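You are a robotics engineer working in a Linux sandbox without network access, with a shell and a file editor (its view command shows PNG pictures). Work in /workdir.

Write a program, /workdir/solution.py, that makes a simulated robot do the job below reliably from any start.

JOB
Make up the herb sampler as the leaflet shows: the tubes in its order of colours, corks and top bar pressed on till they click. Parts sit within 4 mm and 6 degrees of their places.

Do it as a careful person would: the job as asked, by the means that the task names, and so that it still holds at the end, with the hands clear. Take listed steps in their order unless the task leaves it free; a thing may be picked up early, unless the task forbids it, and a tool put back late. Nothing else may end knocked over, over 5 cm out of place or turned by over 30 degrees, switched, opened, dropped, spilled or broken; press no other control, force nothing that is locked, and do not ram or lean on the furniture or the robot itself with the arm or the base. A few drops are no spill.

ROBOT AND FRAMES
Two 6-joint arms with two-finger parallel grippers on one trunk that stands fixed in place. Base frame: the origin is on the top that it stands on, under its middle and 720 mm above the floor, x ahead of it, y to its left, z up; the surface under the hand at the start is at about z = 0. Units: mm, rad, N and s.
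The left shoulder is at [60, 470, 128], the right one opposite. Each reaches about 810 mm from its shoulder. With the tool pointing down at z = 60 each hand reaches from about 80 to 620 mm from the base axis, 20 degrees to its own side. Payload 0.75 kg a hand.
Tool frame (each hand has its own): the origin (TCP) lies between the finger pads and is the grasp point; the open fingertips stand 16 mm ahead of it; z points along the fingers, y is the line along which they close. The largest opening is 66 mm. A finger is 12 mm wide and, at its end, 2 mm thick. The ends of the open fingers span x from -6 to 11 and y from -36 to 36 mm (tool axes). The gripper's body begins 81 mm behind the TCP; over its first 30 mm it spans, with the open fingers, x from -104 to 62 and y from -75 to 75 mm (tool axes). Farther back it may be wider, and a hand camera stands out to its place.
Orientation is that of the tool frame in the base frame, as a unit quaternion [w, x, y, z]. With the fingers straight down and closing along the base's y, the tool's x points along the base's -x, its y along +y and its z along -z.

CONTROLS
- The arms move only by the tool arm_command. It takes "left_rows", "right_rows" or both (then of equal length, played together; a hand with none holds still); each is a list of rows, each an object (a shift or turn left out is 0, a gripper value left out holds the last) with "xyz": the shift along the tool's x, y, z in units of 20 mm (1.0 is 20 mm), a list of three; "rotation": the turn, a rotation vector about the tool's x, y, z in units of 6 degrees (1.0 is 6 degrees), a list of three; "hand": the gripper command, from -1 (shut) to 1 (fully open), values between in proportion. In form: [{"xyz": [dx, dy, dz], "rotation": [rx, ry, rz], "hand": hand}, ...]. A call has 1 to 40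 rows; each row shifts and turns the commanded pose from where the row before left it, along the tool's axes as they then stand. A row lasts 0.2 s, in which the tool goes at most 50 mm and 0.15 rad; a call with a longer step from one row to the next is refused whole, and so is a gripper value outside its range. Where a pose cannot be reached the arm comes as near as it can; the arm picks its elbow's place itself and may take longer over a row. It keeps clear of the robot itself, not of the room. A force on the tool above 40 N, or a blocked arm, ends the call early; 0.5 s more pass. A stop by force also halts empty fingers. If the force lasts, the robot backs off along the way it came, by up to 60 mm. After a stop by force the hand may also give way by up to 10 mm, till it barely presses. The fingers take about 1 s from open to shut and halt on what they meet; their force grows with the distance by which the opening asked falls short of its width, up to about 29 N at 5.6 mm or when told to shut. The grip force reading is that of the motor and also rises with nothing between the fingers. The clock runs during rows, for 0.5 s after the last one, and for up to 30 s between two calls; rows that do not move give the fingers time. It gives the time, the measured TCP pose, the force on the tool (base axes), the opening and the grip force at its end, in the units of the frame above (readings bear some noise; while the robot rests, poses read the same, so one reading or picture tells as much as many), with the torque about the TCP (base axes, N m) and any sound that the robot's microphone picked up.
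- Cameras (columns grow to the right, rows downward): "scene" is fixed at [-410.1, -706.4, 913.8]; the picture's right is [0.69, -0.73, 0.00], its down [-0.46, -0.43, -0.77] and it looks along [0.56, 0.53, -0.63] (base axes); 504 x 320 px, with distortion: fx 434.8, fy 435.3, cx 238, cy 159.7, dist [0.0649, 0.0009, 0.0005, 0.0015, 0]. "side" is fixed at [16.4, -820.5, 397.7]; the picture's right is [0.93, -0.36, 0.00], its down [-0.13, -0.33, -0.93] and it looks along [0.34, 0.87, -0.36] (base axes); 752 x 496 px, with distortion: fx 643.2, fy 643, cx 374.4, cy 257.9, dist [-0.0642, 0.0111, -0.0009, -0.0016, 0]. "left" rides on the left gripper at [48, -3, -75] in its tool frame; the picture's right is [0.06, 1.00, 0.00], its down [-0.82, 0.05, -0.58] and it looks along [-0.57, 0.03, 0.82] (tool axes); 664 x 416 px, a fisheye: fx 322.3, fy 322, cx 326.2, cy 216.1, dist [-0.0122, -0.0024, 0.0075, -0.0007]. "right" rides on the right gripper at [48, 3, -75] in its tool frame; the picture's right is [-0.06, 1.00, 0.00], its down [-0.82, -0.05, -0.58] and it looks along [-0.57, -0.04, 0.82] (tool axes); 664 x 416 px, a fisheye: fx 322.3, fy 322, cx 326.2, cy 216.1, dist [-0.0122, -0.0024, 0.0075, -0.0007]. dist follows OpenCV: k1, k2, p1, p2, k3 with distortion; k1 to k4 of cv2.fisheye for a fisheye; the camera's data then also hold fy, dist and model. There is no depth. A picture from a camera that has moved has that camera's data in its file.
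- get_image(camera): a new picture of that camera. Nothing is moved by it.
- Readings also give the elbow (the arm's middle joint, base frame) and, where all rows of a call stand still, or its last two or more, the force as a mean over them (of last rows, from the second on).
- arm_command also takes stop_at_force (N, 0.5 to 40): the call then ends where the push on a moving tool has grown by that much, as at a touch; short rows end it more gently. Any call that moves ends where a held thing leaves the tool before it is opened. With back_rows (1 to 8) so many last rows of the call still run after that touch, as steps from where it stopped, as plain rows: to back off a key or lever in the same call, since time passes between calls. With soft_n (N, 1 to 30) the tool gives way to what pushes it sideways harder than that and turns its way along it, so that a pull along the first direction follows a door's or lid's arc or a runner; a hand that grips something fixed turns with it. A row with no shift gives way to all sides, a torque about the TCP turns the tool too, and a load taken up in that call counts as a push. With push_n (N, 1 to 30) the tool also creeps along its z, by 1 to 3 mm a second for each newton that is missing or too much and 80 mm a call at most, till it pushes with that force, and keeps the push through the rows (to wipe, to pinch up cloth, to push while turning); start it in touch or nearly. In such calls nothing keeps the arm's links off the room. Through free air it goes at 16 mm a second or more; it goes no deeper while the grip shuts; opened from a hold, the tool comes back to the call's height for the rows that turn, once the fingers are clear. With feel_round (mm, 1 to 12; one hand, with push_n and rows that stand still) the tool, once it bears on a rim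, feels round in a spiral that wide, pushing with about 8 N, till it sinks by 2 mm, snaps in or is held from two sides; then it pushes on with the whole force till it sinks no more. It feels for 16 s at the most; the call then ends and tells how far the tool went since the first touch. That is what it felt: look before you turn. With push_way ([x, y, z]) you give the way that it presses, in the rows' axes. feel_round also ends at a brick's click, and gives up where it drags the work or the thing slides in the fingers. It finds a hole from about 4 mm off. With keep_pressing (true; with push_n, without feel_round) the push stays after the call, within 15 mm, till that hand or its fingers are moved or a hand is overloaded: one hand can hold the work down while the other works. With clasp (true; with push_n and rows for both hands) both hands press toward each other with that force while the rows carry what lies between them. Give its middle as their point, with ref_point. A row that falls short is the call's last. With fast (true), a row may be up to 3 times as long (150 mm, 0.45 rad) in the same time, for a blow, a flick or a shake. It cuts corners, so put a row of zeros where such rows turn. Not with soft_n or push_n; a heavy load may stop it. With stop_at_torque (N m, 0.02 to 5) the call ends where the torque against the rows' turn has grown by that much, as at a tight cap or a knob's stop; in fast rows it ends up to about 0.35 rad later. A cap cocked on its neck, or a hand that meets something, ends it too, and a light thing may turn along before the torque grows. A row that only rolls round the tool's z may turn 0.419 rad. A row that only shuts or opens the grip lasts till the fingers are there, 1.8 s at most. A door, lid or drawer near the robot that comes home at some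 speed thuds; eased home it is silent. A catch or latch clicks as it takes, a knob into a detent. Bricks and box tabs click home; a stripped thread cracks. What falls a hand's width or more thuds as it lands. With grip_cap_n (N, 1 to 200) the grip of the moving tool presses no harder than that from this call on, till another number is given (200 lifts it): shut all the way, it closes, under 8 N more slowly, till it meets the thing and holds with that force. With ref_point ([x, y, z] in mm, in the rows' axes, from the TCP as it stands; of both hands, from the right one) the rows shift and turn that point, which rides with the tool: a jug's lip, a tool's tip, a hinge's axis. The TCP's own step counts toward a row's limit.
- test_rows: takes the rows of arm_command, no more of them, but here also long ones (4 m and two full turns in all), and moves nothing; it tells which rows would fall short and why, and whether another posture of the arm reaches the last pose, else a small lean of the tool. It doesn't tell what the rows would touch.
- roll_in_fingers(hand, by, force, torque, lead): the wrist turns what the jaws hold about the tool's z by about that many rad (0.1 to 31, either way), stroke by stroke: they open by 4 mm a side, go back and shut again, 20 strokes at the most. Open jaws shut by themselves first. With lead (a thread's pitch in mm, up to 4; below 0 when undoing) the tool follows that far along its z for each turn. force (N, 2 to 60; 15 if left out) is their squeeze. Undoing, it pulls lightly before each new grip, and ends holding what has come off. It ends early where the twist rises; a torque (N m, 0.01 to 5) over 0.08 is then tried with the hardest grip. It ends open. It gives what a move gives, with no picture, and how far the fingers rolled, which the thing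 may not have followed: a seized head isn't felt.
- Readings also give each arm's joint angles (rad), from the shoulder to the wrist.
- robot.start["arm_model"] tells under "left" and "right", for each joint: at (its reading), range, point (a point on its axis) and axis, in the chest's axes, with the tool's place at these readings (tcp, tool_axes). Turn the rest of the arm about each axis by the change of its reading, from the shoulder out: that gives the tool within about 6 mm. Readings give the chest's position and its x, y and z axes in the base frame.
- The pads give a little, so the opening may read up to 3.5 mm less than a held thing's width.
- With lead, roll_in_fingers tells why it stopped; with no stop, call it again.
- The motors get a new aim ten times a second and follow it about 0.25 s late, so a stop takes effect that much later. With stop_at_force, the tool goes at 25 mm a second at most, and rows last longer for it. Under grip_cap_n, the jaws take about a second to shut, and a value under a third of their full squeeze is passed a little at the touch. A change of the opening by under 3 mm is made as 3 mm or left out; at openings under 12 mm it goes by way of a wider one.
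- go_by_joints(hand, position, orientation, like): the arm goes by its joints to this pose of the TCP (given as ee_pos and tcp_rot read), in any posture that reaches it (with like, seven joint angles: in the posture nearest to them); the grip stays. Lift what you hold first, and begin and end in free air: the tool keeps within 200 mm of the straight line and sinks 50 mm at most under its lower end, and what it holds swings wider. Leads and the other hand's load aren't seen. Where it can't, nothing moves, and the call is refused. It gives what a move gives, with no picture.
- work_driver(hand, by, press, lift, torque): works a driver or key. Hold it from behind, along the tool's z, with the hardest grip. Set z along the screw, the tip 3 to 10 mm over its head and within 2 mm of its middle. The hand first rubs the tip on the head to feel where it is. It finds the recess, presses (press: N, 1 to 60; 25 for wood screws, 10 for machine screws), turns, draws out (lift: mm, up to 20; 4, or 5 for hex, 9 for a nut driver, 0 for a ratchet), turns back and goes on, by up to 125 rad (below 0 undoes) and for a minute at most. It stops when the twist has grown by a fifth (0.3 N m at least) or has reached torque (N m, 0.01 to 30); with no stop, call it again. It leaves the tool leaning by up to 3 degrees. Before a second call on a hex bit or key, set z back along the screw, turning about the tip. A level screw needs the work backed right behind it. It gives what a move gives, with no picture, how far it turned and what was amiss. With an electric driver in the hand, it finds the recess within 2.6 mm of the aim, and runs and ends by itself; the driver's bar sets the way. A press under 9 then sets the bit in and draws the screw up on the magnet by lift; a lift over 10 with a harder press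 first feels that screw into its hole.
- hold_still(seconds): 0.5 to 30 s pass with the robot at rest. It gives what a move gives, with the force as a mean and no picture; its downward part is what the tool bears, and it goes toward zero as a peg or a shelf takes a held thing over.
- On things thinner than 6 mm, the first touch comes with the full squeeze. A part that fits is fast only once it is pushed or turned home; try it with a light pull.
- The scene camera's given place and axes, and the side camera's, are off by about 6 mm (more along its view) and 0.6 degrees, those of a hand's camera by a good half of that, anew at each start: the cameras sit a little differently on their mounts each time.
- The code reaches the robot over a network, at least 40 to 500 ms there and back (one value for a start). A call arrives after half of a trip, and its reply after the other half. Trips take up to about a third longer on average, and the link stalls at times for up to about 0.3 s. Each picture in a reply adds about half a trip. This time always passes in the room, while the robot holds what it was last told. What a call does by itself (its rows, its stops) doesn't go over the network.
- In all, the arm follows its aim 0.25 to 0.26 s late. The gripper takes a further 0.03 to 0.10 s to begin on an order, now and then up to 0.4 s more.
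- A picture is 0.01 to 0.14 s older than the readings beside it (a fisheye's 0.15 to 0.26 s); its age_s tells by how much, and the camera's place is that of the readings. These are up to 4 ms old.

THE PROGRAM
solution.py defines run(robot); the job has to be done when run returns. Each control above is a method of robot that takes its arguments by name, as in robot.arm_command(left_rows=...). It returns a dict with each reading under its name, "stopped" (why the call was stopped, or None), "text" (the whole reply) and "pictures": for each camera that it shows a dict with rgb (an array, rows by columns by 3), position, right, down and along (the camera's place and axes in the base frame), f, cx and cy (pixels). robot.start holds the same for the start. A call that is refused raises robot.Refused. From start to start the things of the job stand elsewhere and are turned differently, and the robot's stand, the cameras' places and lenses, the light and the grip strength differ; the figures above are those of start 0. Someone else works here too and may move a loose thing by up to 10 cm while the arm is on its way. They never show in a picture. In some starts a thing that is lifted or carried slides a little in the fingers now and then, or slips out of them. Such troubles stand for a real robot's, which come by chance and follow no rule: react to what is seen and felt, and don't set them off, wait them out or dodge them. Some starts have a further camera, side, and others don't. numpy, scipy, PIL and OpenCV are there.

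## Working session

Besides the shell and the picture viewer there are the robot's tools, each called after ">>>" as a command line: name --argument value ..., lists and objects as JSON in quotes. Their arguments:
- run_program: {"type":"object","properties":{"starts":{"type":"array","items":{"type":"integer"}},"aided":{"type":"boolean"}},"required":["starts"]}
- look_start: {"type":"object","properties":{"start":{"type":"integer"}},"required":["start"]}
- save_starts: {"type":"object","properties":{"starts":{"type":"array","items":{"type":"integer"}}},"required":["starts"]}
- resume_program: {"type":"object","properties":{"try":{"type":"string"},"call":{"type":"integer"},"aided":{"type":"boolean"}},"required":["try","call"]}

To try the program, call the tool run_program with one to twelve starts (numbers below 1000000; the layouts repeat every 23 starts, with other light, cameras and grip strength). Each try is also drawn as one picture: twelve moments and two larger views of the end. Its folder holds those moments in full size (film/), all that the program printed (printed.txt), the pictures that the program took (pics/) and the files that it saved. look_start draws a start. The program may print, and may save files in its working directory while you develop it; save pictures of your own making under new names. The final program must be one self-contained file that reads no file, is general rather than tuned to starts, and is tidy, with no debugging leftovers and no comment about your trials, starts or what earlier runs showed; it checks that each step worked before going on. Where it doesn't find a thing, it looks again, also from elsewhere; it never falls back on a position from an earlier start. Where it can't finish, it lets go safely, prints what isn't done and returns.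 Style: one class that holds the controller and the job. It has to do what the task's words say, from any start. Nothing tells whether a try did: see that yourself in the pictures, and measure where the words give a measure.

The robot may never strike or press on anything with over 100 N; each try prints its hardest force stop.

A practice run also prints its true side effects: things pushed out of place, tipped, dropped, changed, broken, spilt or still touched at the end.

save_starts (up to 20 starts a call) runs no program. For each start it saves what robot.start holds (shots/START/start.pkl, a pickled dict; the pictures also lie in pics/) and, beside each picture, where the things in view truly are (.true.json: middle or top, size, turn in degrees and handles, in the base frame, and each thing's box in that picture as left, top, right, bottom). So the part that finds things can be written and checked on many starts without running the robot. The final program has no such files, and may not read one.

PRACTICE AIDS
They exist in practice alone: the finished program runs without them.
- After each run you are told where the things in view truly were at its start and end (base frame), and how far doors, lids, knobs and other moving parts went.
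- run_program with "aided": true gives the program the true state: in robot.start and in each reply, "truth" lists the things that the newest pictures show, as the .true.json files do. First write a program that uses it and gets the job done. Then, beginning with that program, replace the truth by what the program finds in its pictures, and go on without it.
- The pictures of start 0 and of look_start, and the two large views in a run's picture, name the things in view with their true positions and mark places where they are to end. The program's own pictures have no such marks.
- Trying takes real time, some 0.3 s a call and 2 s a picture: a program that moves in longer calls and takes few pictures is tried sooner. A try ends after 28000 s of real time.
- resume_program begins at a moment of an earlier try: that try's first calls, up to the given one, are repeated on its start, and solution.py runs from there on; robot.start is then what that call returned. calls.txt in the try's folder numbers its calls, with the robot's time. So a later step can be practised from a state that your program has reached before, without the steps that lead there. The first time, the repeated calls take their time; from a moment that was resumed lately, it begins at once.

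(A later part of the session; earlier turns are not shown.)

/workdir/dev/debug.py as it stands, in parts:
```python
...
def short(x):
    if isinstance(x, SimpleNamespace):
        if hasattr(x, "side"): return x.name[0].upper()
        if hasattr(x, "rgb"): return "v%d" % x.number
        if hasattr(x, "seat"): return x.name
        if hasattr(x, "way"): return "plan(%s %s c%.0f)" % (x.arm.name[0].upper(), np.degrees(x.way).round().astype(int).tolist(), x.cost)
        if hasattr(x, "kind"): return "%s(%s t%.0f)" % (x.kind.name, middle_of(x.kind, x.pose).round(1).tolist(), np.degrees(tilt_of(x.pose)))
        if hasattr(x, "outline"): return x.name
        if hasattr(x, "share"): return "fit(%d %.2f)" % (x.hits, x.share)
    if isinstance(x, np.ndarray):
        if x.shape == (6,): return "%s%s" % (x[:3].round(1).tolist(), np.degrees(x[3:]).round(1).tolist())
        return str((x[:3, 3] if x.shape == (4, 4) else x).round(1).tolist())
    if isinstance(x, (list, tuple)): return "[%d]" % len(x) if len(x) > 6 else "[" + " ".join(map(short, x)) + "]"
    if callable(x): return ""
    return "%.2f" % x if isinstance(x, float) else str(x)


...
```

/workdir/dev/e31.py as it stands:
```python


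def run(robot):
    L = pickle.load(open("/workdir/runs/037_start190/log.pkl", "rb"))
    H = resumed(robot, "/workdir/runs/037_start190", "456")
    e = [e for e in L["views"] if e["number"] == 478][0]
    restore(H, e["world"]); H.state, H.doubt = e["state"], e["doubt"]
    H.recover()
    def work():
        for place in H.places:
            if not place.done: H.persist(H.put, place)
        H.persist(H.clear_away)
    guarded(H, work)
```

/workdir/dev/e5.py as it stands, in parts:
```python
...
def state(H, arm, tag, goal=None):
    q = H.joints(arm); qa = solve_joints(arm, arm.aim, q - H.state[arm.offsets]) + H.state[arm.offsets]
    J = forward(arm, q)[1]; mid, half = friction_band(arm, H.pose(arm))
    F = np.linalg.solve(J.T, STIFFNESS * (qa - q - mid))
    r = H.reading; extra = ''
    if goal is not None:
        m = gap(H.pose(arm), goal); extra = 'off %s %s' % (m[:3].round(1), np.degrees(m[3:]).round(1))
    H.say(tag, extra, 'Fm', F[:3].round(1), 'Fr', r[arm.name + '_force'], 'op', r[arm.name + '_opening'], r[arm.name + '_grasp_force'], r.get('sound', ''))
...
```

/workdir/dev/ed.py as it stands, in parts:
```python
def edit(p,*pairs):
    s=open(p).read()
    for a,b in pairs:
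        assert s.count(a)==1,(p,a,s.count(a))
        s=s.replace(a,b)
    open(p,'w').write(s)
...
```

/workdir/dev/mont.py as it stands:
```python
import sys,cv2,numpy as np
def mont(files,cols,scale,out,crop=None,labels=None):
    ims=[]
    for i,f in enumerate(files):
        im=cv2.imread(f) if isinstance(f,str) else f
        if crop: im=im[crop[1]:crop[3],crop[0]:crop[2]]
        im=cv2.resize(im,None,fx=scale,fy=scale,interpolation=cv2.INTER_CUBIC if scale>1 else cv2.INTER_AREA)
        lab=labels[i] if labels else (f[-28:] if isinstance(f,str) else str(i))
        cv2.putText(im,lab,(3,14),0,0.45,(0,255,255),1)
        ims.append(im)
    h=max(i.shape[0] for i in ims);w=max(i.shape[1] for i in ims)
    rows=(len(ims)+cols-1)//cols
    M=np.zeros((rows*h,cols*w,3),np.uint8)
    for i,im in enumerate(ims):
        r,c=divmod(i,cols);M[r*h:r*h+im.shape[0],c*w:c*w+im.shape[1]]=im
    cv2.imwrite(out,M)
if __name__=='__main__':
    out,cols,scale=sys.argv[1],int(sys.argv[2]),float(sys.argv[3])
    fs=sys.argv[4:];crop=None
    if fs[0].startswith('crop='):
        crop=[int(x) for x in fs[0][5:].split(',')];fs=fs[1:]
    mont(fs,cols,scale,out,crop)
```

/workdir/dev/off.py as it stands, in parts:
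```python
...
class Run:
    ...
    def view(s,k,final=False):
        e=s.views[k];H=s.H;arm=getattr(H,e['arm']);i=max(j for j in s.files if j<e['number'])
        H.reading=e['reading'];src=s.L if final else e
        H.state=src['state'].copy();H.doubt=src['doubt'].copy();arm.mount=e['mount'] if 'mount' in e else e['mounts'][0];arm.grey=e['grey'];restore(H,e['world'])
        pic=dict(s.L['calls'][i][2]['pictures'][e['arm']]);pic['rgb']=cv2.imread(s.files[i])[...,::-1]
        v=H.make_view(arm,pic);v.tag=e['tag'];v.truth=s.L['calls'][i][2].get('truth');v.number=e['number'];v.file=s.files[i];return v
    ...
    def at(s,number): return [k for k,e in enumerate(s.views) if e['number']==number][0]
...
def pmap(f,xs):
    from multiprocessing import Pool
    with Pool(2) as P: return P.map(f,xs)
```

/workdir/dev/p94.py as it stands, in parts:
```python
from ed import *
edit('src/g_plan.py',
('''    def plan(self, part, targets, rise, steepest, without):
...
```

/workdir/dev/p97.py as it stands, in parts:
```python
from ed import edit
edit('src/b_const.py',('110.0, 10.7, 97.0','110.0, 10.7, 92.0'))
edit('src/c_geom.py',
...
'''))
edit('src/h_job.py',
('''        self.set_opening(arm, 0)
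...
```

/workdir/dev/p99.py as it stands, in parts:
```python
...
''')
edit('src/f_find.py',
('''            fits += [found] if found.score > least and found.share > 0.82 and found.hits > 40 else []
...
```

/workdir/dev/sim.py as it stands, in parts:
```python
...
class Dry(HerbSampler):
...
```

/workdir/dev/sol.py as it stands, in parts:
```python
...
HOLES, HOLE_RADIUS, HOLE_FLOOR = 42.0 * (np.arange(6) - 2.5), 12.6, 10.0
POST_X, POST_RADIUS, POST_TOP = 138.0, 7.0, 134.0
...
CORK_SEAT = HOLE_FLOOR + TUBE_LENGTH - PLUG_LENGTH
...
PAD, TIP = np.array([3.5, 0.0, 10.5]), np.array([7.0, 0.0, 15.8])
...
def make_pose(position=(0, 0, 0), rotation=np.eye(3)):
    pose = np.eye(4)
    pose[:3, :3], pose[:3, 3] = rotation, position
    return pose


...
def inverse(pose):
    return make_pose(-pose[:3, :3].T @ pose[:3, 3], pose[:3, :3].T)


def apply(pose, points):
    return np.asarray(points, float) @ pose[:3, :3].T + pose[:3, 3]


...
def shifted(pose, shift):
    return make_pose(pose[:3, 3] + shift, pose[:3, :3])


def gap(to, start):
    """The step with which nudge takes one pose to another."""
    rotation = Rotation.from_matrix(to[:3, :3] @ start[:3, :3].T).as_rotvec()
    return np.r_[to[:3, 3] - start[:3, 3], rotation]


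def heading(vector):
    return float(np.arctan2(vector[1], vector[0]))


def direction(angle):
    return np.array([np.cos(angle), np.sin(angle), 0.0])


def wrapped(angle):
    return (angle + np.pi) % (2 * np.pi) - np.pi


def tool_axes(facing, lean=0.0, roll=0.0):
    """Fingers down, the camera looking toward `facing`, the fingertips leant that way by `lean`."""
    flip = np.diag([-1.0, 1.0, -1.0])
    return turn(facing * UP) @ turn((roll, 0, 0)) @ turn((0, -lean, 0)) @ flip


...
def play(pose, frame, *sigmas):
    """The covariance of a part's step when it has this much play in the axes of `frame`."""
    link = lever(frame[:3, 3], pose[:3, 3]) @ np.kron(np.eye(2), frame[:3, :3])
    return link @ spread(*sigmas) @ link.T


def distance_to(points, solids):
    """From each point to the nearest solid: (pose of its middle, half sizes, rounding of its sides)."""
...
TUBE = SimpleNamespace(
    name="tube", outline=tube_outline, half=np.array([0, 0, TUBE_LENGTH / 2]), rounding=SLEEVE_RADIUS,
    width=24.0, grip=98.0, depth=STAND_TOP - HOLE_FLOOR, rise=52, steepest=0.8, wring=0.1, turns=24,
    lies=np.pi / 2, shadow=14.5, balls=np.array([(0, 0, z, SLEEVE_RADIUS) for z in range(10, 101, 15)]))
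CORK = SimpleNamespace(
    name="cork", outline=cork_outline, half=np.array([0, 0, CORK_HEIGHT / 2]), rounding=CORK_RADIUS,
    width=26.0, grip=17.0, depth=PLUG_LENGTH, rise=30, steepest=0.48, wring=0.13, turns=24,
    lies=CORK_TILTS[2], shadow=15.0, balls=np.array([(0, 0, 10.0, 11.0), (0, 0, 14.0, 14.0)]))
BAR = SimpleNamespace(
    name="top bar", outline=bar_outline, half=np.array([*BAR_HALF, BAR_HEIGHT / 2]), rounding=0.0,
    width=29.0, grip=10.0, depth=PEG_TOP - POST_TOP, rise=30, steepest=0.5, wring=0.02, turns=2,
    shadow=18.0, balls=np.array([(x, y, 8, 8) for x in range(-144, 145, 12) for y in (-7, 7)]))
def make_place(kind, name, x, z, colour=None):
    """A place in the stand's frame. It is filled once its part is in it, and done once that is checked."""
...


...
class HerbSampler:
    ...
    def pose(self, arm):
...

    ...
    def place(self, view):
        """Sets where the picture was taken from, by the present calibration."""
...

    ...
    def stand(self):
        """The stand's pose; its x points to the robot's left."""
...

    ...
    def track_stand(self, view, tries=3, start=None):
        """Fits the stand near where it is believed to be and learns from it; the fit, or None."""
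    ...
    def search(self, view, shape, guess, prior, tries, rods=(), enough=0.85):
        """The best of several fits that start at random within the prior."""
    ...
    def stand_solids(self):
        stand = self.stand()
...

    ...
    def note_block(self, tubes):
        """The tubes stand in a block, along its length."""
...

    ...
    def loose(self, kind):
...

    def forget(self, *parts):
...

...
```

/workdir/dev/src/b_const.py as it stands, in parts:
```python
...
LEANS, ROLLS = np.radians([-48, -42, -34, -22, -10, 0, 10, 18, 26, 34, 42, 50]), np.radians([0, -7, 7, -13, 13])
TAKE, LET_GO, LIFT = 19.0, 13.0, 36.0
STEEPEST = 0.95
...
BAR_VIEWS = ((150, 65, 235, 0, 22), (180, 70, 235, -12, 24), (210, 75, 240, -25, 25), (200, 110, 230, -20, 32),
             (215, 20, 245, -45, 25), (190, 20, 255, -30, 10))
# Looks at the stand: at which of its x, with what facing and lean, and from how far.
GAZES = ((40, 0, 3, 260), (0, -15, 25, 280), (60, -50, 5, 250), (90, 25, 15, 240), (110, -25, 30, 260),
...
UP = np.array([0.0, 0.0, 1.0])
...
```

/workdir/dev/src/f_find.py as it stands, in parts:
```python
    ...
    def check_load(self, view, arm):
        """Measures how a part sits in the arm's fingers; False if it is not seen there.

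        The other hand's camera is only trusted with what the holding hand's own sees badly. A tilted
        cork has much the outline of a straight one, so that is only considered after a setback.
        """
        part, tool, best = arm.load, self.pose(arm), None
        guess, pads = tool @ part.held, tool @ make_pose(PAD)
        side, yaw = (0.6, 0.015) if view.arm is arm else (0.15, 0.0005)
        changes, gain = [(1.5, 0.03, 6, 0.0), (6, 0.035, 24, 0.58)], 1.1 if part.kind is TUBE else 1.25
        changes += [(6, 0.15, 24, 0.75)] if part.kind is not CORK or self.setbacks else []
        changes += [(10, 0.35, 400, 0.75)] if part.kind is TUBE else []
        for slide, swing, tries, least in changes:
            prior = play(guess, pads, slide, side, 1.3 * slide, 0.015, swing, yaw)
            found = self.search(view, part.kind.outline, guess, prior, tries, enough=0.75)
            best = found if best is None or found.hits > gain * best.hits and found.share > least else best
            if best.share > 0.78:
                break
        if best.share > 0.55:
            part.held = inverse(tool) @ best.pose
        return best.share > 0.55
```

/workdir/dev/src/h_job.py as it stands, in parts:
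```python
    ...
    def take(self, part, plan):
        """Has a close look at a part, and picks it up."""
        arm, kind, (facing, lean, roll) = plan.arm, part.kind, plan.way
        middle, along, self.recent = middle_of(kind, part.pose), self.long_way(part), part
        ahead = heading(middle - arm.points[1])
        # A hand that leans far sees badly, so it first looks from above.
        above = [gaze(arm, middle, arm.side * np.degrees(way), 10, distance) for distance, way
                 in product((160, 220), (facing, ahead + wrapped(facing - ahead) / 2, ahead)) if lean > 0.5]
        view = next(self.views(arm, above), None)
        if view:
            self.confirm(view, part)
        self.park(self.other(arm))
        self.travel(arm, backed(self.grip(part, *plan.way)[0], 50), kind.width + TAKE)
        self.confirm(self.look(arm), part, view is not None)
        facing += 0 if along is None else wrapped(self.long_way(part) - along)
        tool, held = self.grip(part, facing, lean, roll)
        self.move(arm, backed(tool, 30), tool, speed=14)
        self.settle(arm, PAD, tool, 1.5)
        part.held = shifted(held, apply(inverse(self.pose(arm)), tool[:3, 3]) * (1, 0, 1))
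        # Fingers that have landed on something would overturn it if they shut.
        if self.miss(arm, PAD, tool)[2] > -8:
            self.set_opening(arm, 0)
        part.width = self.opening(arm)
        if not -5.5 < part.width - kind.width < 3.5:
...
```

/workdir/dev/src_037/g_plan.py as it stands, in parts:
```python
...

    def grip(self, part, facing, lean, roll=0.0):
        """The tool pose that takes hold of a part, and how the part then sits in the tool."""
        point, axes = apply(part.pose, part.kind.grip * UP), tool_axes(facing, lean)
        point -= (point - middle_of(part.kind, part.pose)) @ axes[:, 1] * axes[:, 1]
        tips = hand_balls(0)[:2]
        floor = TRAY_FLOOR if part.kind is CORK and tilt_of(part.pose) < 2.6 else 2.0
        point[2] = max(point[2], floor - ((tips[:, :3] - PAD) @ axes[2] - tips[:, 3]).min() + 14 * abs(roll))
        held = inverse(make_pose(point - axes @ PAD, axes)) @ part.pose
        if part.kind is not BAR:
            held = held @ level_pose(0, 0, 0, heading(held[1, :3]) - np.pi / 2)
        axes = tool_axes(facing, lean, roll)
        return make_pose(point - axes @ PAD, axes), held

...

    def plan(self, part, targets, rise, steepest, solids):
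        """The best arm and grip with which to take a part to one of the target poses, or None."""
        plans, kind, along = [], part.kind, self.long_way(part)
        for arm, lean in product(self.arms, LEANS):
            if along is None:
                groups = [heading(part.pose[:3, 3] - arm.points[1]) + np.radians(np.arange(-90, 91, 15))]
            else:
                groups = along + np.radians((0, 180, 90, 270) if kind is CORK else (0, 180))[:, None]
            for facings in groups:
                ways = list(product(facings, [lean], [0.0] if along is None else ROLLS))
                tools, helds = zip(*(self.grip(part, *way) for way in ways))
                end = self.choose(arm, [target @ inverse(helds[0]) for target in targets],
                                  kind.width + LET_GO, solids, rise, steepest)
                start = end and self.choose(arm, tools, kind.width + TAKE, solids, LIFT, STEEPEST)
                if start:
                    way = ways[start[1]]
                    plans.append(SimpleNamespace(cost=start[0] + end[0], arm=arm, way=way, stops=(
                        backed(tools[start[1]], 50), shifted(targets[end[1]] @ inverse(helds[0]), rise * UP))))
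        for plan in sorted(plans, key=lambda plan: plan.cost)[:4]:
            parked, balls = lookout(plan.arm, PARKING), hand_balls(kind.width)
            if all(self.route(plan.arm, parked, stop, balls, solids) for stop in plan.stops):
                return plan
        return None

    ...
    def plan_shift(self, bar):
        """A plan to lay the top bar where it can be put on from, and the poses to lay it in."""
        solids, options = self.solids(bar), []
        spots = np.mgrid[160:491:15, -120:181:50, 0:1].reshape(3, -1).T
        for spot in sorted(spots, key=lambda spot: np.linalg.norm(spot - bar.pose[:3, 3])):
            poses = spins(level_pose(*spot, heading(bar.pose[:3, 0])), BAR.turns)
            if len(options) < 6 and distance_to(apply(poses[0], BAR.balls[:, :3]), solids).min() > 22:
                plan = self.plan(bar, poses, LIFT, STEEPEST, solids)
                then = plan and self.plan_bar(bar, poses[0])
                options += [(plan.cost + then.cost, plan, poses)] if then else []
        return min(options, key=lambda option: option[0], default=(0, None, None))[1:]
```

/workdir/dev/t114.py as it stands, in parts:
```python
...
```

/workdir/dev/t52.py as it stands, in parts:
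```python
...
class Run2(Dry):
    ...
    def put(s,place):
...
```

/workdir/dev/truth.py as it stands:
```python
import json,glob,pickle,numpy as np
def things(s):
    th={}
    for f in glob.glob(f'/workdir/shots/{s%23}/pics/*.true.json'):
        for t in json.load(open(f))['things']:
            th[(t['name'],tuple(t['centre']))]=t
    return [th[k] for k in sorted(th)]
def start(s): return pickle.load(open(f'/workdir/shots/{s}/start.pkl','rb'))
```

View /tmp/a.png

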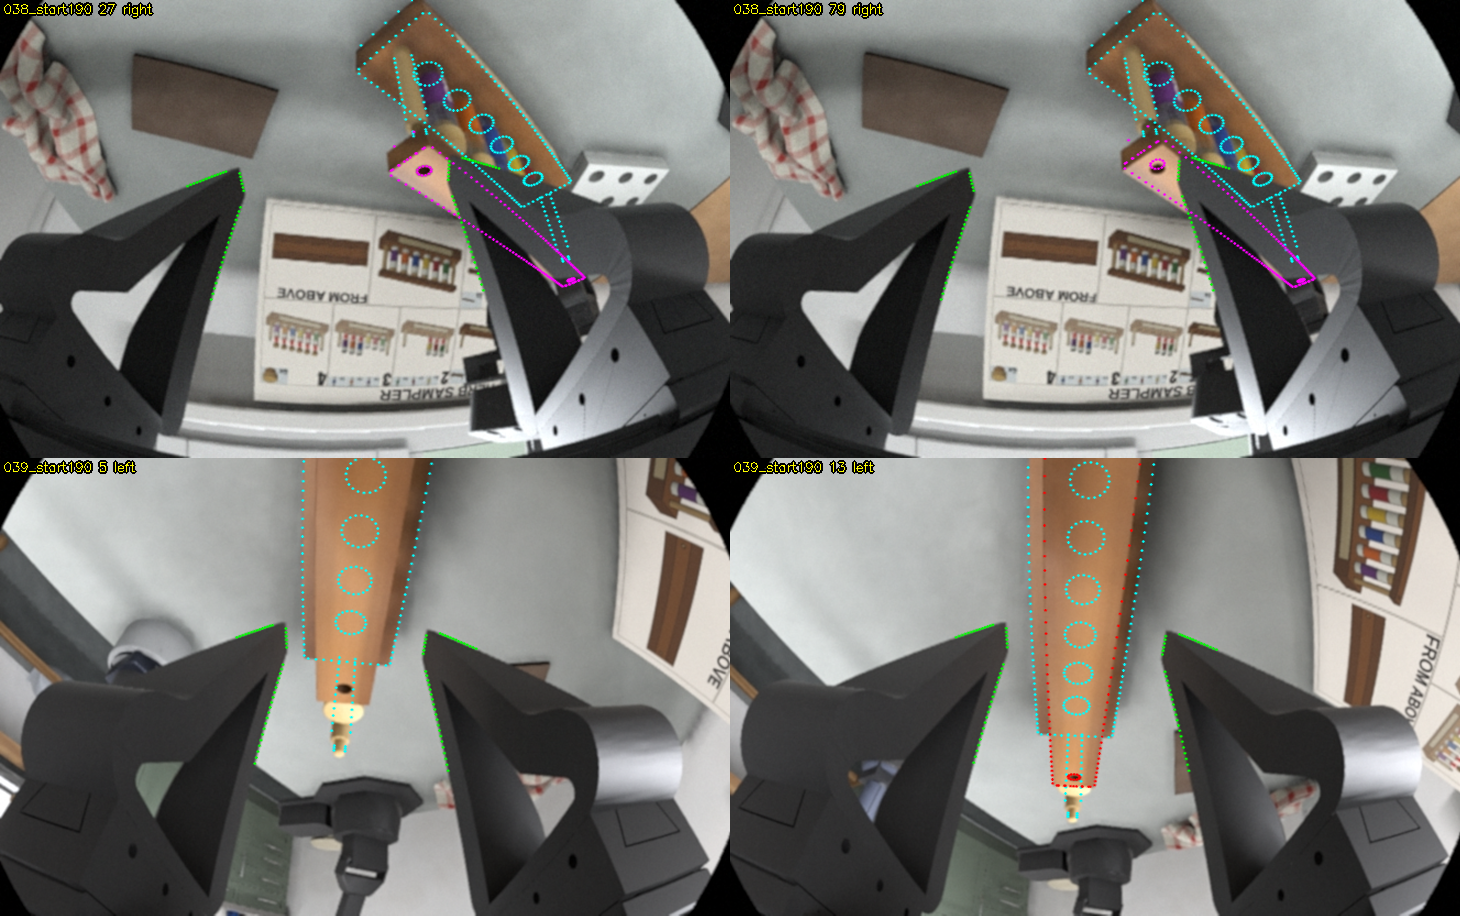

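```bash
cd /workdir/dev; for r in 027 030 031 035 037; do for d in ../runs/${r}_*; do n=$(grep -n "insert . \[0.0, 0.0, 134" $d/log.txt | head -1 | cut -d: -f1); [ -z "$n" ] && continue; a=$(tail -n +$n $d/log.txt | head -1 | awk '{print $5}'); echo -n "${d##*start}L$(( ${d##*start} % 23 )):$(tail -n +$n $d/log.txt | grep -c " load v[0-9]* $a ") "; done; echo; done
python3 - <<'E'
from ed import edit
edit('src/b_const.py', ('''             (215, 20, 245, -45, 25), (190, 20, 255, -30, 10))
''','''             (170, 10, 260, 0, 3))
'''))
E
./build.sh e31.py;  sed -i 's/VIEWS=list.*/VIEWS=list(BAR_VIEWS)+[(170,25,255,0,8),(170,40,250,0,14),(190,30,255,-12,10),(150,30,255,0,10)]/' t114.py; python3 t114.py | tr ';' '\n' | grep "L6\|L18\|L5\|L10"
```

```text
54L8:1 56L10:2 57L11:1 58L12:1 59L13:2 60L14:1 61L15:1 62L16:1 63L17:2 64L18:1 68L22:2 73L4:1 
100L8:1 101L9:1 102L10:2 103L11:1 104L12:1 105L13:1 106L14:1 107L15:2 108L16:1 109L17:2 110L18:1 111L19:1 
112L20:1 113L21:1 114L22:1 115L0:1 116L1:3 117L2:1 118L3:1 119L4:1 120L5:1 121L6:1 122L7:1 130L15:1 
152L14:1 154L16:1 155L17:1 158L20:1 159L21:1 160L22:1 161L0:1 162L1:3 171L10:1 
180L19:1 181L20:1 182L21:1 183L22:1 184L0:1 185L1:1 186L2:1 187L3:1 188L4:1 189L5:1 190L6:1 191L7:1 
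 102 L10 r .+++ ++++.
 110 L18 r .++. +++++
 120 L5 r ..++ +++++
 121 L6 r .... ++.++
```

>>> resume_program --try "037_start190" --call 476

```text
start 190: the program ran to its end; ended at 1011 s after 111 calls; force stops 0; side effects: none; picture: runs/040_start190/film.png
truly, at the start (base frame, mm): teak tube stand middle [296.0, 50.0, 73.0], turned -121.0 degrees; moringa tube middle [360.0, 378.0, 61.0], turned -76.0 degrees; roselle tube middle [302.0, 364.0, 61.0], turned -76.0 degrees; lemongrass tube middle [388.0, 266.0, 61.0], turned -76.0 degrees; blue pea tube middle [316.0, 308.0, 61.0], turned -76.0 degrees; turmeric tube middle [330.0, 251.0, 61.0], turned -76.0 degrees; basil tube middle [374.0, 322.0, 61.0], turned -76.0 degrees; cork middle [313.0, -151.0, 13.0], turned -126.0 degrees; cork middle [311.0, -252.0, 18.0], turned 74.0 degrees; cork middle [386.0, -336.0, 12.0], turned 39.0 degrees; cork middle [404.0, -170.0, 12.0], turned 163.0 degrees; cork middle [421.0, -264.0, 13.0], turned -172.0 degrees; cork middle [341.0, -357.0, 13.0], turned 133.0 degrees; top bar middle [456.0, 30.0, 8.0], turned -90.0 degrees; filling block middle [345.0, 315.0, 13.0], turned -76.0 degrees; small parts board middle [340.0, -261.0, 3.0], turned -106.0 degrees
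truly, at the end (base frame, mm): teak tube stand middle [296.0, 50.0, 73.0], turned -121.0 degrees; moringa tube middle [350.0, 140.0, 65.0], turned -165.0 degrees; roselle tube middle [329.0, 104.0, 65.0], turned -144.0 degrees; lemongrass tube middle [307.0, 68.0, 65.0], turned -104.0 degrees; blue pea tube middle [286.0, 32.0, 65.0], turned -149.0 degrees; turmeric tube middle [264.0, -5.0, 65.0], turned -127.0 degrees; basil tube middle [243.0, -41.0, 65.0], turned -127.0 degrees; cork middle [307.0, 68.0, 121.0], turned -156.0 degrees; cork middle [264.0, -5.0, 121.0], turned 91.0 degrees; cork middle [243.0, -41.0, 121.0], turned 92.0 degrees; cork middle [286.0, 32.0, 121.0], turned 180.0 degrees; cork middle [329.0, 104.0, 121.0], turned -119.0 degrees; cork middle [350.0, 140.0, 121.0], turned -128.0 degrees; top bar middle [296.0, 50.0, 142.0], turned -121.0 degrees; filling block middle [345.0, 315.0, 13.0], turned -76.0 degrees; tea towel middle [347.0, -479.0, 15.0], its own corners [[223.0, -441.0, 1.0], [210.0, -563.0, 1.0], [485.0, -576.0, 1.0], [500.0, -434.0, 1.0]], 44% lying open
```

```bash
cd /workdir/dev; cut -c1-150 ../runs/040_start190/log.txt | grep -v "wring\|track\|pressed" | tail -n +14 | cut -c1-100 | head -70; rm -f /tmp/a.png; python3 show.py 2 1.2 040_start190:21,25
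```

```text
[19 861s] > insert L [0.0, 0.0, 134.0]
[21 862s]     load v21 L True [0.6, -0.0, -0.2][0.1, -0.1, -0.1]
[25 869s]     load v25 R True [-0.0, 0.1, -4.5][-0.0, -0.1, -0.0]
[28 873s]     load v28 R True [0.4, 0.0, 0.4][0.5, 0.1, -0.0]
[29 875s]       ease [0.2, -1.2, -3.1, 0.1] -> [0.5, -0.5, -1.7, 0.2]
[30 876s]       ease [0.5, -0.5, -1.7, 0.2] -> [-0.1, 0.5, -0.8, 0.2]
[31 878s]       ease [-0.1, 0.5, -9.8, 0.2] -> [-0.2, 0.7, -2.1, 0.3]
[33 882s]       ease [0.0, 0.6, -6.0, 0.1] -> [-0.2, 0.7, -4.4, 0.5]
[35 886s]       ease [-0.4, 0.8, -4.5, 0.5] -> [-0.3, 0.8, -4.3, 0.6]
[37 890s]       ease [-0.1, 0.6, -4.3, 0.2] -> [-0.1, 0.6, -4.1, 0.6]
[39 894s]       ease [-0.1, 0.7, -4.1, 0.6] -> [-0.1, 0.6, -4.0, 0.6]
[41 898s]       ease [-0.1, 0.6, -3.7, 0.4] -> [0.0, 0.6, -3.7, 0.4]
[45 903s]     load v45 L True [0.6, -0.3, 3.1][-0.3, -1.1, 0.1]
[48 906s]     load v48 R True [-1.1, 0.1, -3.0][0.2, -0.2, -0.0]
[49 909s]       ease [-0.3, -0.4, -8.0, 0.2] -> [0.8, 1.1, -1.1, 0.3]
[50 910s]       ease [0.8, 1.1, -1.1, 0.3] -> [-0.4, 0.4, -0.5, 0.5]
[51 912s]       ease [-0.4, 0.4, -9.5, 0.5] -> [0.3, -0.3, -1.8, 0.3]
[52 914s]       ease [0.3, -0.3, -6.0, 0.3] -> [0.2, 0.0, -2.5, 0.2]
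[54 918s]       ease [-0.2, 0.4, -4.1, 0.2] -> [-0.2, 0.4, -4.0, 0.2]
[56 921s]       ease [-0.1, 0.5, -3.9, 0.5] -> [-0.0, 0.5, -3.8, 0.2]
[58 925s]       ease [-0.1, 0.7, -3.8, 0.2] -> [-0.1, 0.7, -3.8, 0.2]
[60 929s]       ease [-0.0, 0.7, -3.8, 0.2] -> [0.1, 0.6, -3.7, 0.3]
[64 934s]     load v64 L True [0.2, -0.1, 3.0][-0.2, -1.6, -0.1]
[67 938s]     load v67 R True [-0.4, 0.0, -3.1][0.3, -0.4, 0.0]
[68 940s]       ease [-0.1, 1.5, -6.9, 0.5] -> [-0.1, 1.0, 0.2, 0.2]
[69 941s]       ease [-0.1, 1.0, 0.2, 0.2] -> [-0.3, 0.5, 0.9, 0.1]
[70 943s]       ease [-0.3, 0.5, -8.1, 0.1] -> [1.1, 0.6, -7.0, -0.0]
[72 947s]       ease [1.1, 0.8, -2.0, 0.0] -> [1.1, 0.8, -2.0, 0.0]
[73 948s]       ease [1.1, 0.8, -2.0, 0.0] -> [1.2, 0.8, -2.0, -0.0]
[75 952s]       ease [1.1, 0.8, -2.0, 0.1] -> [1.1, 0.8, -1.9, 0.1]
[76 953s]       ease [1.1, 0.8, -2.0, 0.1] -> [1.1, 0.8, -2.0, 0.1]
[77 954s]       ease [1.1, 0.8, -2.0, 0.1] -> [1.1, 0.9, -2.0, 0.1]
[80 957s]     load v80 L True [0.2, -0.0, 3.1][-0.2, -1.0, -0.2]
[83 961s]     load v83 R True [-0.2, 0.0, -2.9][0.4, -0.3, -0.0]
[84 964s]       ease [-1.8, -1.0, -6.3, -0.1] -> [-0.3, 0.3, -2.3, -0.3]
[85 965s]       ease [-0.3, 0.3, -2.3, -0.3] -> [-0.4, 0.0, 0.8, -0.2]
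[86 967s]       ease [-0.4, 0.0, -8.2, -0.2] -> [0.1, -0.9, 1.0, 0.3]
[87 968s]       ease [0.1, -0.9, -5.5, 0.3] -> [-1.0, -0.1, -4.3, 0.3]
[89 972s]       ease [-1.3, 0.2, -4.2, 0.7] -> [-1.2, 0.3, -4.0, 0.6]
[91 976s]       ease [-0.9, 0.0, -3.8, 0.3] -> [-0.9, -0.2, -3.6, 0.4]
[94 981s]     opening 42.30 42.3 0.0
[95 983s] > inspect top bar
[97 984s]     measure v97 top bar [-0.2, -0.8, -0.4][-0.5, 0.4, -0.1]
[97 984s] > thumb top bar 0
[102 995s]       ease [0.4, 0.6, -6.0, 0.3] -> [0.7, 0.8, -1.5, 0.4]
[103 997s]       ease [0.7, 0.8, -10.5, 0.4] -> [-1.1, -0.1, -3.2, -0.8]
[103 997s]     touch [0.7, -0.9, 152.2] lean 9
[108 1004s] SOUND heard: snap
[110 1008s] CHECKPOINT 110 110
```

View /tmp/a.png

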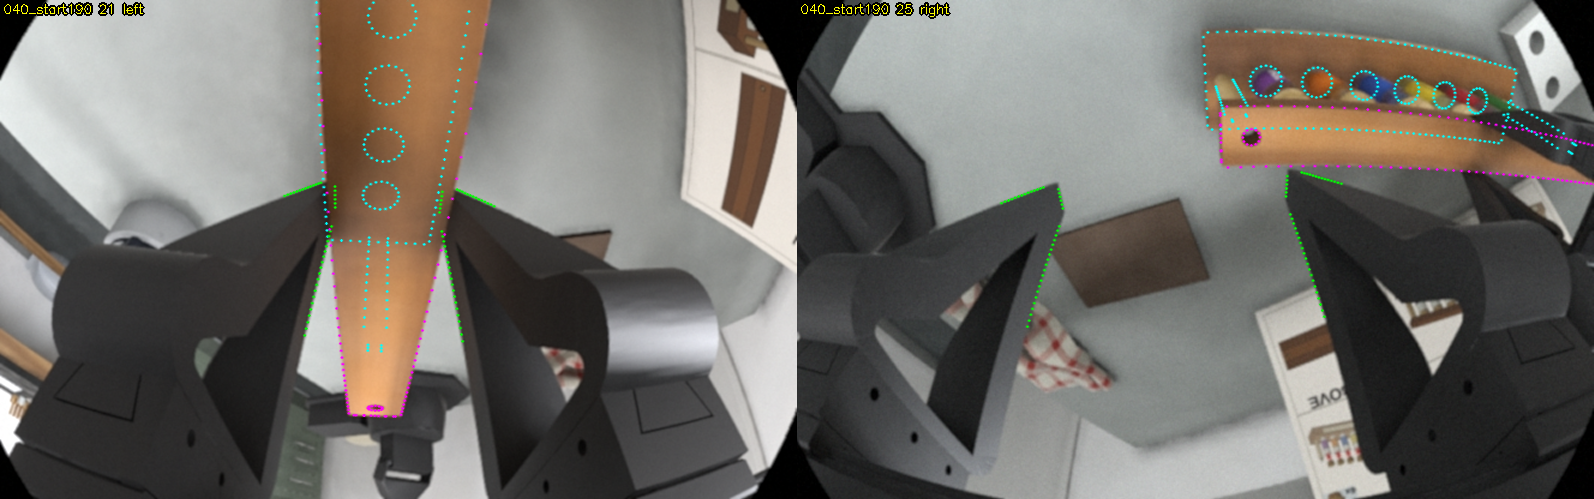

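```bash
cd /workdir/dev; cat > t115.py <<'E'
"""the watcher's change to the held bar, with a tight or a free side"""
from off import *
B=pickle.load(open('bars.pkl','rb'))
def test(v,H):
    arm=[a for a in H.arms if a.load][0];tool=H.pose(arm);guess=tool@arm.load.held;out=[]
    for side,yaw in ((0.15,0.0005),(1.0,0.004)):
        f=H.search(v,bar_outline,guess,play(guess,tool@make_pose(PAD),1.5,side,2,0.015,0.03,yaw),6,enough=0.75)
        d=gap(f.pose,guess);R=guess[:3,:3];out.append(np.r_[d[:3]@R,np.degrees(d[3:]@R),f.share])
    return out
def one(run):
    R=Run(run);out=[]
    for b in [b for b in B if b['run']==run and b['what']=='watch'][:1]:
        v=R.view(b['k']);H=R.H;H.state=b['state'].copy();H.place(v);out.append(test(v,H))
    return out
if __name__=='__main__':
    np.set_printoptions(precision=2,suppress=True,linewidth=150)
    a=np.array(sum(pmap(one,sorted({b['run'] for b in B})),[]));print('mean\n',a.mean(0),'\nstd\n',a.std(0),'\nalong difference',np.std(a[:,0,0]-a[:,1,0]))
    for name,n in (('040_start190',25),('040_start190',48),('039_start190',25),('038_start190',27)):
        R=Run(name);v=R.view(R.at(n));R.H.track_stand(v);print(name,n,*test(v,R.H))
E
python3 t115.py
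```

```text
mean
 [[ 0.25 -0.07  0.15 -0.27 -0.    0.02  0.85]
 [ 0.26 -0.19  0.05 -0.29 -0.01  0.02  0.86]] 
std
 [[1.41 0.13 0.53 0.57 0.42 0.21 0.1 ]
 [1.38 0.26 0.43 0.58 0.41 0.18 0.1 ]] 
along difference 0.10267507256233092
040_start190 25 [ 1.05 -0.13  4.36 -0.01  0.11  0.01  0.7 ] [ 1.58 -1.52  1.36  0.21 -0.21 -0.01  0.77]
040_start190 48 [-0.4  -0.03  3.18  0.2   0.15 -0.05  0.71] [-0.05 -0.7   1.72  0.03 -0.09 -0.05  0.77]
039_start190 25 [-0.49 -0.03  1.38 -0.03  1.03  0.01  0.86] [ 0.2  -0.55  1.16  0.16  0.84  0.01  0.91]
038_start190 27 [-0.94 -0.03  1.24  0.02  0.71 -0.    0.92] [-0.06 -0.64  0.85  0.16  0.5   0.03  0.97]
```

```bash
cd /workdir/dev; python3 - <<'E'
from ed import edit
edit('src/f_find.py', ('''        The other hand's camera is only trusted with what the holding hand's own sees badly. A tilted
        cork has much the outline of a straight one, so that is only considered after a setback.
''','''        The other hand's camera is hardly trusted with the part's heading. A tilted cork has much the
        outline of a straight one, so that is only considered after a setback.
'''),('''        side, yaw = (0.6, 0.015) if view.arm is arm else (0.15, 0.0005)
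''','''        yaw = 0.015 if view.arm is arm else 0.002
'''),('play(guess, pads, slide, side, 1.3 * slide','play(guess, pads, slide, 0.6, 1.3 * slide'))
edit('src/b_const.py', ('(170, 10, 260, 0, 3)','(170, 25, 255, 0, 8)'))
E
./build.sh e31.py
```

```text
(no output)
```

>>> resume_program --try "037_start190" --call 476

```text
start 190: the program ran to its end; ended at 913 s after 50 calls; force stops 0; side effects: none; picture: runs/041_start190/film.png
truly, at the start (base frame, mm): teak tube stand middle [296.0, 50.0, 73.0], turned -121.0 degrees; moringa tube middle [360.0, 378.0, 61.0], turned -76.0 degrees; roselle tube middle [302.0, 364.0, 61.0], turned -76.0 degrees; lemongrass tube middle [388.0, 266.0, 61.0], turned -76.0 degrees; blue pea tube middle [316.0, 308.0, 61.0], turned -76.0 degrees; turmeric tube middle [330.0, 251.0, 61.0], turned -76.0 degrees; basil tube middle [374.0, 322.0, 61.0], turned -76.0 degrees; cork middle [313.0, -151.0, 13.0], turned -126.0 degrees; cork middle [311.0, -252.0, 18.0], turned 74.0 degrees; cork middle [386.0, -336.0, 12.0], turned 39.0 degrees; cork middle [404.0, -170.0, 12.0], turned 163.0 degrees; cork middle [421.0, -264.0, 13.0], turned -172.0 degrees; cork middle [341.0, -357.0, 13.0], turned 133.0 degrees; top bar middle [456.0, 30.0, 8.0], turned -90.0 degrees; filling block middle [345.0, 315.0, 13.0], turned -76.0 degrees; small parts board middle [340.0, -261.0, 3.0], turned -106.0 degrees
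truly, at the end (base frame, mm): teak tube stand middle [296.0, 50.0, 73.0], turned -121.0 degrees; moringa tube middle [350.0, 140.0, 65.0], turned -165.0 degrees; roselle tube middle [329.0, 104.0, 65.0], turned -144.0 degrees; lemongrass tube middle [307.0, 68.0, 65.0], turned -104.0 degrees; blue pea tube middle [285.0, 32.0, 65.0], turned -149.0 degrees; turmeric tube middle [264.0, -4.0, 65.0], turned -127.0 degrees; basil tube middle [243.0, -40.0, 65.0], turned -127.0 degrees; cork middle [307.0, 68.0, 121.0], turned -156.0 degrees; cork middle [264.0, -4.0, 121.0], turned 91.0 degrees; cork middle [243.0, -40.0, 121.0], turned 92.0 degrees; cork middle [285.0, 32.0, 121.0], turned 180.0 degrees; cork middle [329.0, 104.0, 121.0], turned -119.0 degrees; cork middle [350.0, 140.0, 121.0], turned -128.0 degrees; top bar middle [296.0, 50.0, 142.0], turned -121.0 degrees; filling block middle [345.0, 315.0, 13.0], turned -76.0 degrees; tea towel middle [347.0, -479.0, 15.0], its own corners [[223.0, -441.0, 1.0], [210.0, -563.0, 1.0], [485.0, -576.0, 1.0], [500.0, -434.0, 1.0]], 44% lying open
```

```bash
cd /workdir/dev; cut -c1-150 ../runs/041_start190/log.txt | grep -v "wring\|pressed" | tail -n +16 | cut -c1-100 | head -50
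```

```text
[19 860s] > insert L [0.0, 0.0, 134.0]
[21 862s]     load v21 L True [0.5, -0.0, -0.3][0.1, -0.1, -0.0]
[25 868s]     track v25 [0.1, -0.0, -0.0][-0.0, 0.0, -0.0] fit(79 0.87)
[25 868s]     load v25 R True [0.6, 0.6, -2.4][0.7, -0.1, -0.0]
[26 871s]       ease [-1.7, -0.5, -6.0, 0.5] -> [-0.2, 0.2, -2.8, 0.4]
[27 872s]       ease [-0.2, 0.2, -2.8, 0.4] -> [-0.5, -0.1, 0.7, -0.7]
[28 874s]       ease [-0.5, -0.1, -8.3, -0.7] -> [0.2, 0.9, -0.1, 0.1]
[29 876s]       ease [0.2, 0.9, -6.0, 0.1] -> [-0.1, 0.8, -4.8, 0.3]
[31 880s]       ease [0.5, 0.7, -4.1, 0.3] -> [0.4, 0.4, -2.4, 0.8]
[33 882s]     opening 42.30 42.3 0.1
[34 885s] > inspect top bar
[36 886s]     track v36 [-0.0, -0.1, 0.0][-0.0, 0.0, 0.0] fit(55 0.89)
[36 886s]     measure v36 top bar [-0.3, -0.8, -0.3][-0.4, 0.2, -0.3]
[36 886s] > thumb top bar 0
[40 895s]     track v40 [0.2, 0.0, 0.0][0.0, 0.0, -0.0] fit(46 1.00)
[41 896s]       ease [-0.2, 0.0, -5.2, 0.5] -> [0.2, -0.4, -0.7, -0.4]
[42 898s]       ease [0.2, -0.4, -9.7, -0.4] -> [0.1, 0.1, -3.5, -0.4]
[42 898s]     touch [-0.1, 0.0, 152.5] lean -1
[47 906s] SOUND heard: snap
[49 909s] CHECKPOINT 049 49
```

```bash
cd /workdir/dev; cp -r src src_041; python3 - <<'E'
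from ed import edit
edit('src/g_plan.py', ('''    def grip(self, part, facing, lean, roll=0.0):
        """The tool pose that takes hold of a part, and how the part then sits in the tool."""
        point, axes = apply(part.pose, part.kind.grip * UP), tool_axes(facing, lean)
''','''    def grip(self, part, facing, lean, roll, off_middle):
        """The tool pose that takes hold of a part, and how the part then sits in the tool."""
        point, axes = apply(part.pose, (off_middle, 0, part.kind.grip)), tool_axes(facing, lean)
'''),('''    def plan(self, part, targets, rise, steepest, solids):''','''    def plan(self, part, targets, rise, steepest, solids, off_middle=0):'''),
('''[0.0] if along is None else ROLLS))''','''[0.0] if along is None else ROLLS, [off_middle]))'''),
('''        """A plan to lay the top bar where it can be put on from, and the poses to lay it in."""
        solids, options = self.solids(bar), []
''','''        """A plan to lay the top bar where it can be put on from, and the poses to lay it in.

        If it lies too near the stand for anything else, it is taken toward one of its ends.
        """
        solids, options = self.solids(bar), []
        grips = [off_middle for off_middle in ([0] if self.margin else BAR_GRIPS)
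                 if self.plan(bar, [bar.pose], LIFT, STEEPEST, solids, off_middle)]
'''),('''        for spot in sorted(spots, key=lambda spot: np.linalg.norm(spot - bar.pose[:3, 3])):
''','''        for off_middle, spot in product(grips, sorted(spots, key=lambda spot: np.linalg.norm(spot - bar.pose[:3, 3]))):
'''),('''                plan = self.plan(bar, poses, LIFT, STEEPEST, solids)
''','''                plan = self.plan(bar, poses, LIFT, STEEPEST, solids, off_middle)
'''))
edit('src/h_job.py', ('''part.kind, plan.way
''','''part.kind, plan.way
'''),('(facing, lean, roll) = plan.arm','(facing, lean, *rest) = plan.arm'),('self.grip(part, facing, lean, roll)','self.grip(part, facing, lean, *rest)'))
edit('src/b_const.py', ('''TAKE, LET_GO''','''BAR_GRIPS = (0, 50, -50, 90, -90, 120, -120, 140, -140)
TAKE, LET_GO'''))
E
sed -i 's/np.degrees(x.way).round().astype(int).tolist(), x.cost)/np.degrees(x.way[:3]).round().astype(int).tolist() + list(x.way[3:]), x.cost)/' debug.py
./build.sh none.py; cat t52.py | head -70
```

```text
"""the whole job without the robot, on true layouts with jitter"""
from sim import *
import time,sys
class Run2(Dry):
    out=None
    def look(s,arm): return SimpleNamespace(arm=arm)
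    def track_stand(s,*a): return True
    def locate(s,v,p): return True
    def check_load(s,*a): return True
    def survey(s,*a): pass
    def settle(s,*a): pass
    def ease(s,arm,point,goal): s.move(arm,goal)
    def enter(s,arm,mouth): s.move(arm,s.over(arm,mouth,-9));return True
    def lower(s,arm,most): s.move(arm,shifted(s.pose(arm),-7*UP))
    def press(s,*a): s.clicked=True
    def anchor(s,a): s.out.append('ANCHOR')
    def measure(s,v,place): return s.stand()@place.seat
    def set_opening(s,arm,o): s.op[arm.name]=o or s.recent.kind.width
    def belongs(s,c): return [p for p in s.places if p.colour==c][0]
    def take(s,part,plan):
        assert len(s.out)<40,s.out
        if plan.cost>25 or tilt_of(part.pose)>.5 or s.margin<8: s.out.append('%s%s%d!%d%s'%(part.kind.name[:2],plan.arm.name[0].upper(),round(np.degrees(plan.way[1])),plan.cost,'m%d'%s.margin*(s.margin<8)))
        return super().take(part,plan)
    def set_down(s,arm,poses): s.out.append('s' if tilt_of(poses[0])<.5 else 'y');super().set_down(arm,poses)
    def put_aside(s,arm): s.out.append('ASIDE');super().put_aside(arm)
    def put(s,place):
        try: super().put(place)
        except Trouble as t: s.out.append('<%s>'%t);raise
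def one(seed):
    H=Run2(seed%23,seed);H.out=[];t0=time.time();H.stand_lost=False
    if seed>=100:
        rng=np.random.default_rng(seed);H.state[24:]+=rng.normal(size=3)*(8,8,.03)
    names=['moringa','roselle','lemongrass','blue','turmeric','basil'];holes=HOLES[::-1] if H.front else HOLES
    for p in H.loose(TUBE): p.colour=p.name
    H.note_block(H.loose(TUBE))
    H.board=[solid_of(CORK,c.pose) for c in H.loose(CORK) if tilt_of(c.pose)<.5]
    row=[make_place(TUBE,'t',holes[k],HOLE_FLOOR,names[k]) for k in range(6)]
    H.places=[p for st in (row[:3],row[3:]) for p in sorted(st,key=lambda p:p.seat[0,3])]+[make_place(CORK,'c',x,CORK_SEAT) for x in HOLES[[2,1,0,3,4,5]]]+[make_place(BAR,'b',0,POST_TOP)]
    try:
        H.free_bar();H.margin=BODY_MARGIN;H.out.append('|')
        for place in H.places:
            for k in range(2):
                try: H.clicked=False;H.put(place);break
                except Trouble:
                    if k: raise
        H.clear_away()
    except Trouble as e: H.out.append('FAILED')
    return '%d %.0fs '%(seed,time.time()-t0)+' '.join(H.out)[:260]
if __name__=='__main__': print('\n'.join(pmap(one,[int(a) for a in sys.argv[1:]] or range(23))))
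```

```bash
cd /workdir/dev; cat > t116.py <<'E'
"""the bar is moved toward the full stand"""
from t52 import *
class Run3(Run2):
    def take(s,part,plan): s.out.append('%s%s%d@%d!%dm%d'%(plan.arm.name[0].upper(),round(np.degrees(plan.way[1])),0*1,plan.way[3],plan.cost,s.margin));return Dry.take(s,part,plan)
def one(seed):
    H=Run3(seed%23,seed);H.out=[];t0=time.time();H.stand_lost=False;rng=np.random.default_rng(seed)
    H.note_block(H.loose(TUBE));H.forget(*H.loose(TUBE),*H.loose(CORK));bar=H.loose(BAR)[0]
    H.places=[make_place(TUBE,'t',x,HOLE_FLOOR) for x in HOLES]+[make_place(CORK,'c',x,CORK_SEAT) for x in HOLES]+[make_place(BAR,'b',0,POST_TOP)]
    for p in H.places[:-1]: p.filled=p.done=True
    for _ in range(3000):
        d=direction(rng.uniform(0,6.28))*rng.uniform(30,100);pts=apply(bar.pose,np.mgrid[-152:153:8,-15:16:15,10:11].reshape(3,-1).T)+d
        g=distance_to(pts,H.stand_solids()[:1]).min()
        if 3<g<25 and distance_to(pts,list(H.fixtures.values())).min()>5 and apply(inverse(H.stand()),pts)[:,1].max()<200: break
    else: return '%d -'%seed
    bar.pose=shifted(bar.pose,d);rel=apply(inverse(H.stand()),bar.pose[:3,3])
    try: H.clicked=False;H.put(H.places[-1])
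    except Trouble as e: H.out.append('FAILED')
    r='%d gap %.0f x%.0f yaw%.0f %.0fs '%(seed,g,rel[0],np.degrees(wrapped(2*(heading(bar.pose[:3,0])-H.state[26]))/2),time.time()-t0)+' '.join(H.out)[:100]
    return r
if __name__=='__main__': print('\n'.join(pmap(one,range(46))))
E
time timeout 570 python3 t116.py
```

```text
0 gap 23 x-73 yaw8 1s R260@0!7m8
1 gap 7 x-75 yaw2 6s R260@-90!6m0 s L260@0!12m8
2 gap 19 x70 yaw8 1s L00@0!16m8
3 gap 8 x31 yaw-2 5s L180@-140!2m0 s L180@0!1m8
4 gap 7 x28 yaw33 1s R180@0!1m8
5 gap 6 x-42 yaw16 1s R180@0!2m8
6 gap 20 x12 yaw31 1s R180@0!2m8
7 gap 8 x-31 yaw14 1s R260@0!3m8
8 gap 24 x16 yaw-15 1s L100@0!1m8
9 gap 18 x-123 yaw-9 6s R260@50!4m0 s L260@0!7m8
10 gap 8 x205 yaw3 1s L100@0!3m8
11 gap 6 x-107 yaw-24 1s L180@0!11m8
12 gap 17 x-133 yaw1 4s R100@50!3m0 s R180@0!2m8
13 gap 21 x-33 yaw-8 1s R180@0!15m8
14 gap 13 x36 yaw9 1s L100@0!19m8
15 gap 24 x-30 yaw-1 1s L100@0!19m8
16 gap 6 x-50 yaw-29 1s L180@0!2m8
17 gap 8 x-117 yaw15 1s R180@0!2m8
18 gap 16 x21 yaw16 1s R260@0!3m8
19 gap 3 x7 yaw7 7s R180@90!10m0 s L180@0!1m8
20 gap 8 x76 yaw3 6s L260@-90!10m0 s L180@0!9m8
21 gap 16 x24 yaw0 5s L260@-140!8m0 s L180@0!1m8
22 gap 5 x-67 yaw5 6s R340@90!8m0 s R100@0!1m8
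23 gap 8 x-81 yaw8 1s R100@0!15m8
24 gap 16 x-187 yaw2 5s R180@0!1m8 s L100@0!8m8
25 gap 19 x53 yaw8 1s L100@0!15m8
26 gap 19 x-6 yaw-2 1s L180@0!24m8
27 gap 18 x53 yaw33 1s R180@0!2m8
28 gap 7 x-25 yaw16 1s R260@0!3m8
29 gap 7 x23 yaw31 1s R180@0!2m8
30 gap 15 x43 yaw14 1s R260@0!4m8
31 gap 10 x-45 yaw-15 1s L260@0!3m8
32 gap 16 x31 yaw-9 1s L100@0!8m8
33 gap 23 x222 yaw3 1s L180@0!2m8
34 gap 24 x-98 yaw-24 1s L100@0!1m8
35 gap 25 x-137 yaw1 1s R260@0!18m8
36 gap 22 x-74 yaw-8 1s R100@0!17m8
37 gap 4 x-9 yaw9 1s R260@0!21m8
38 gap 15 x-7 yaw-1 1s <no top bar is to be had> FAILED
39 gap 15 x-85 yaw-29 1s L260@0!4m8
40 gap 10 x-104 yaw15 1s R180@0!2m8
41 gap 3 x-36 yaw16 1s R260@0!2m8
42 gap 19 x11 yaw7 1s L180@0!15m8
43 gap 20 x-34 yaw3 1s R180@0!19m8
44 gap 15 x-59 yaw0 5s R100@120!2m0 s R180@0!3m8
45 gap 10 x-35 yaw5 1s R100@0!21m8
real	0m47.327s
user	1m25.230s
sys	0m0.215s
```

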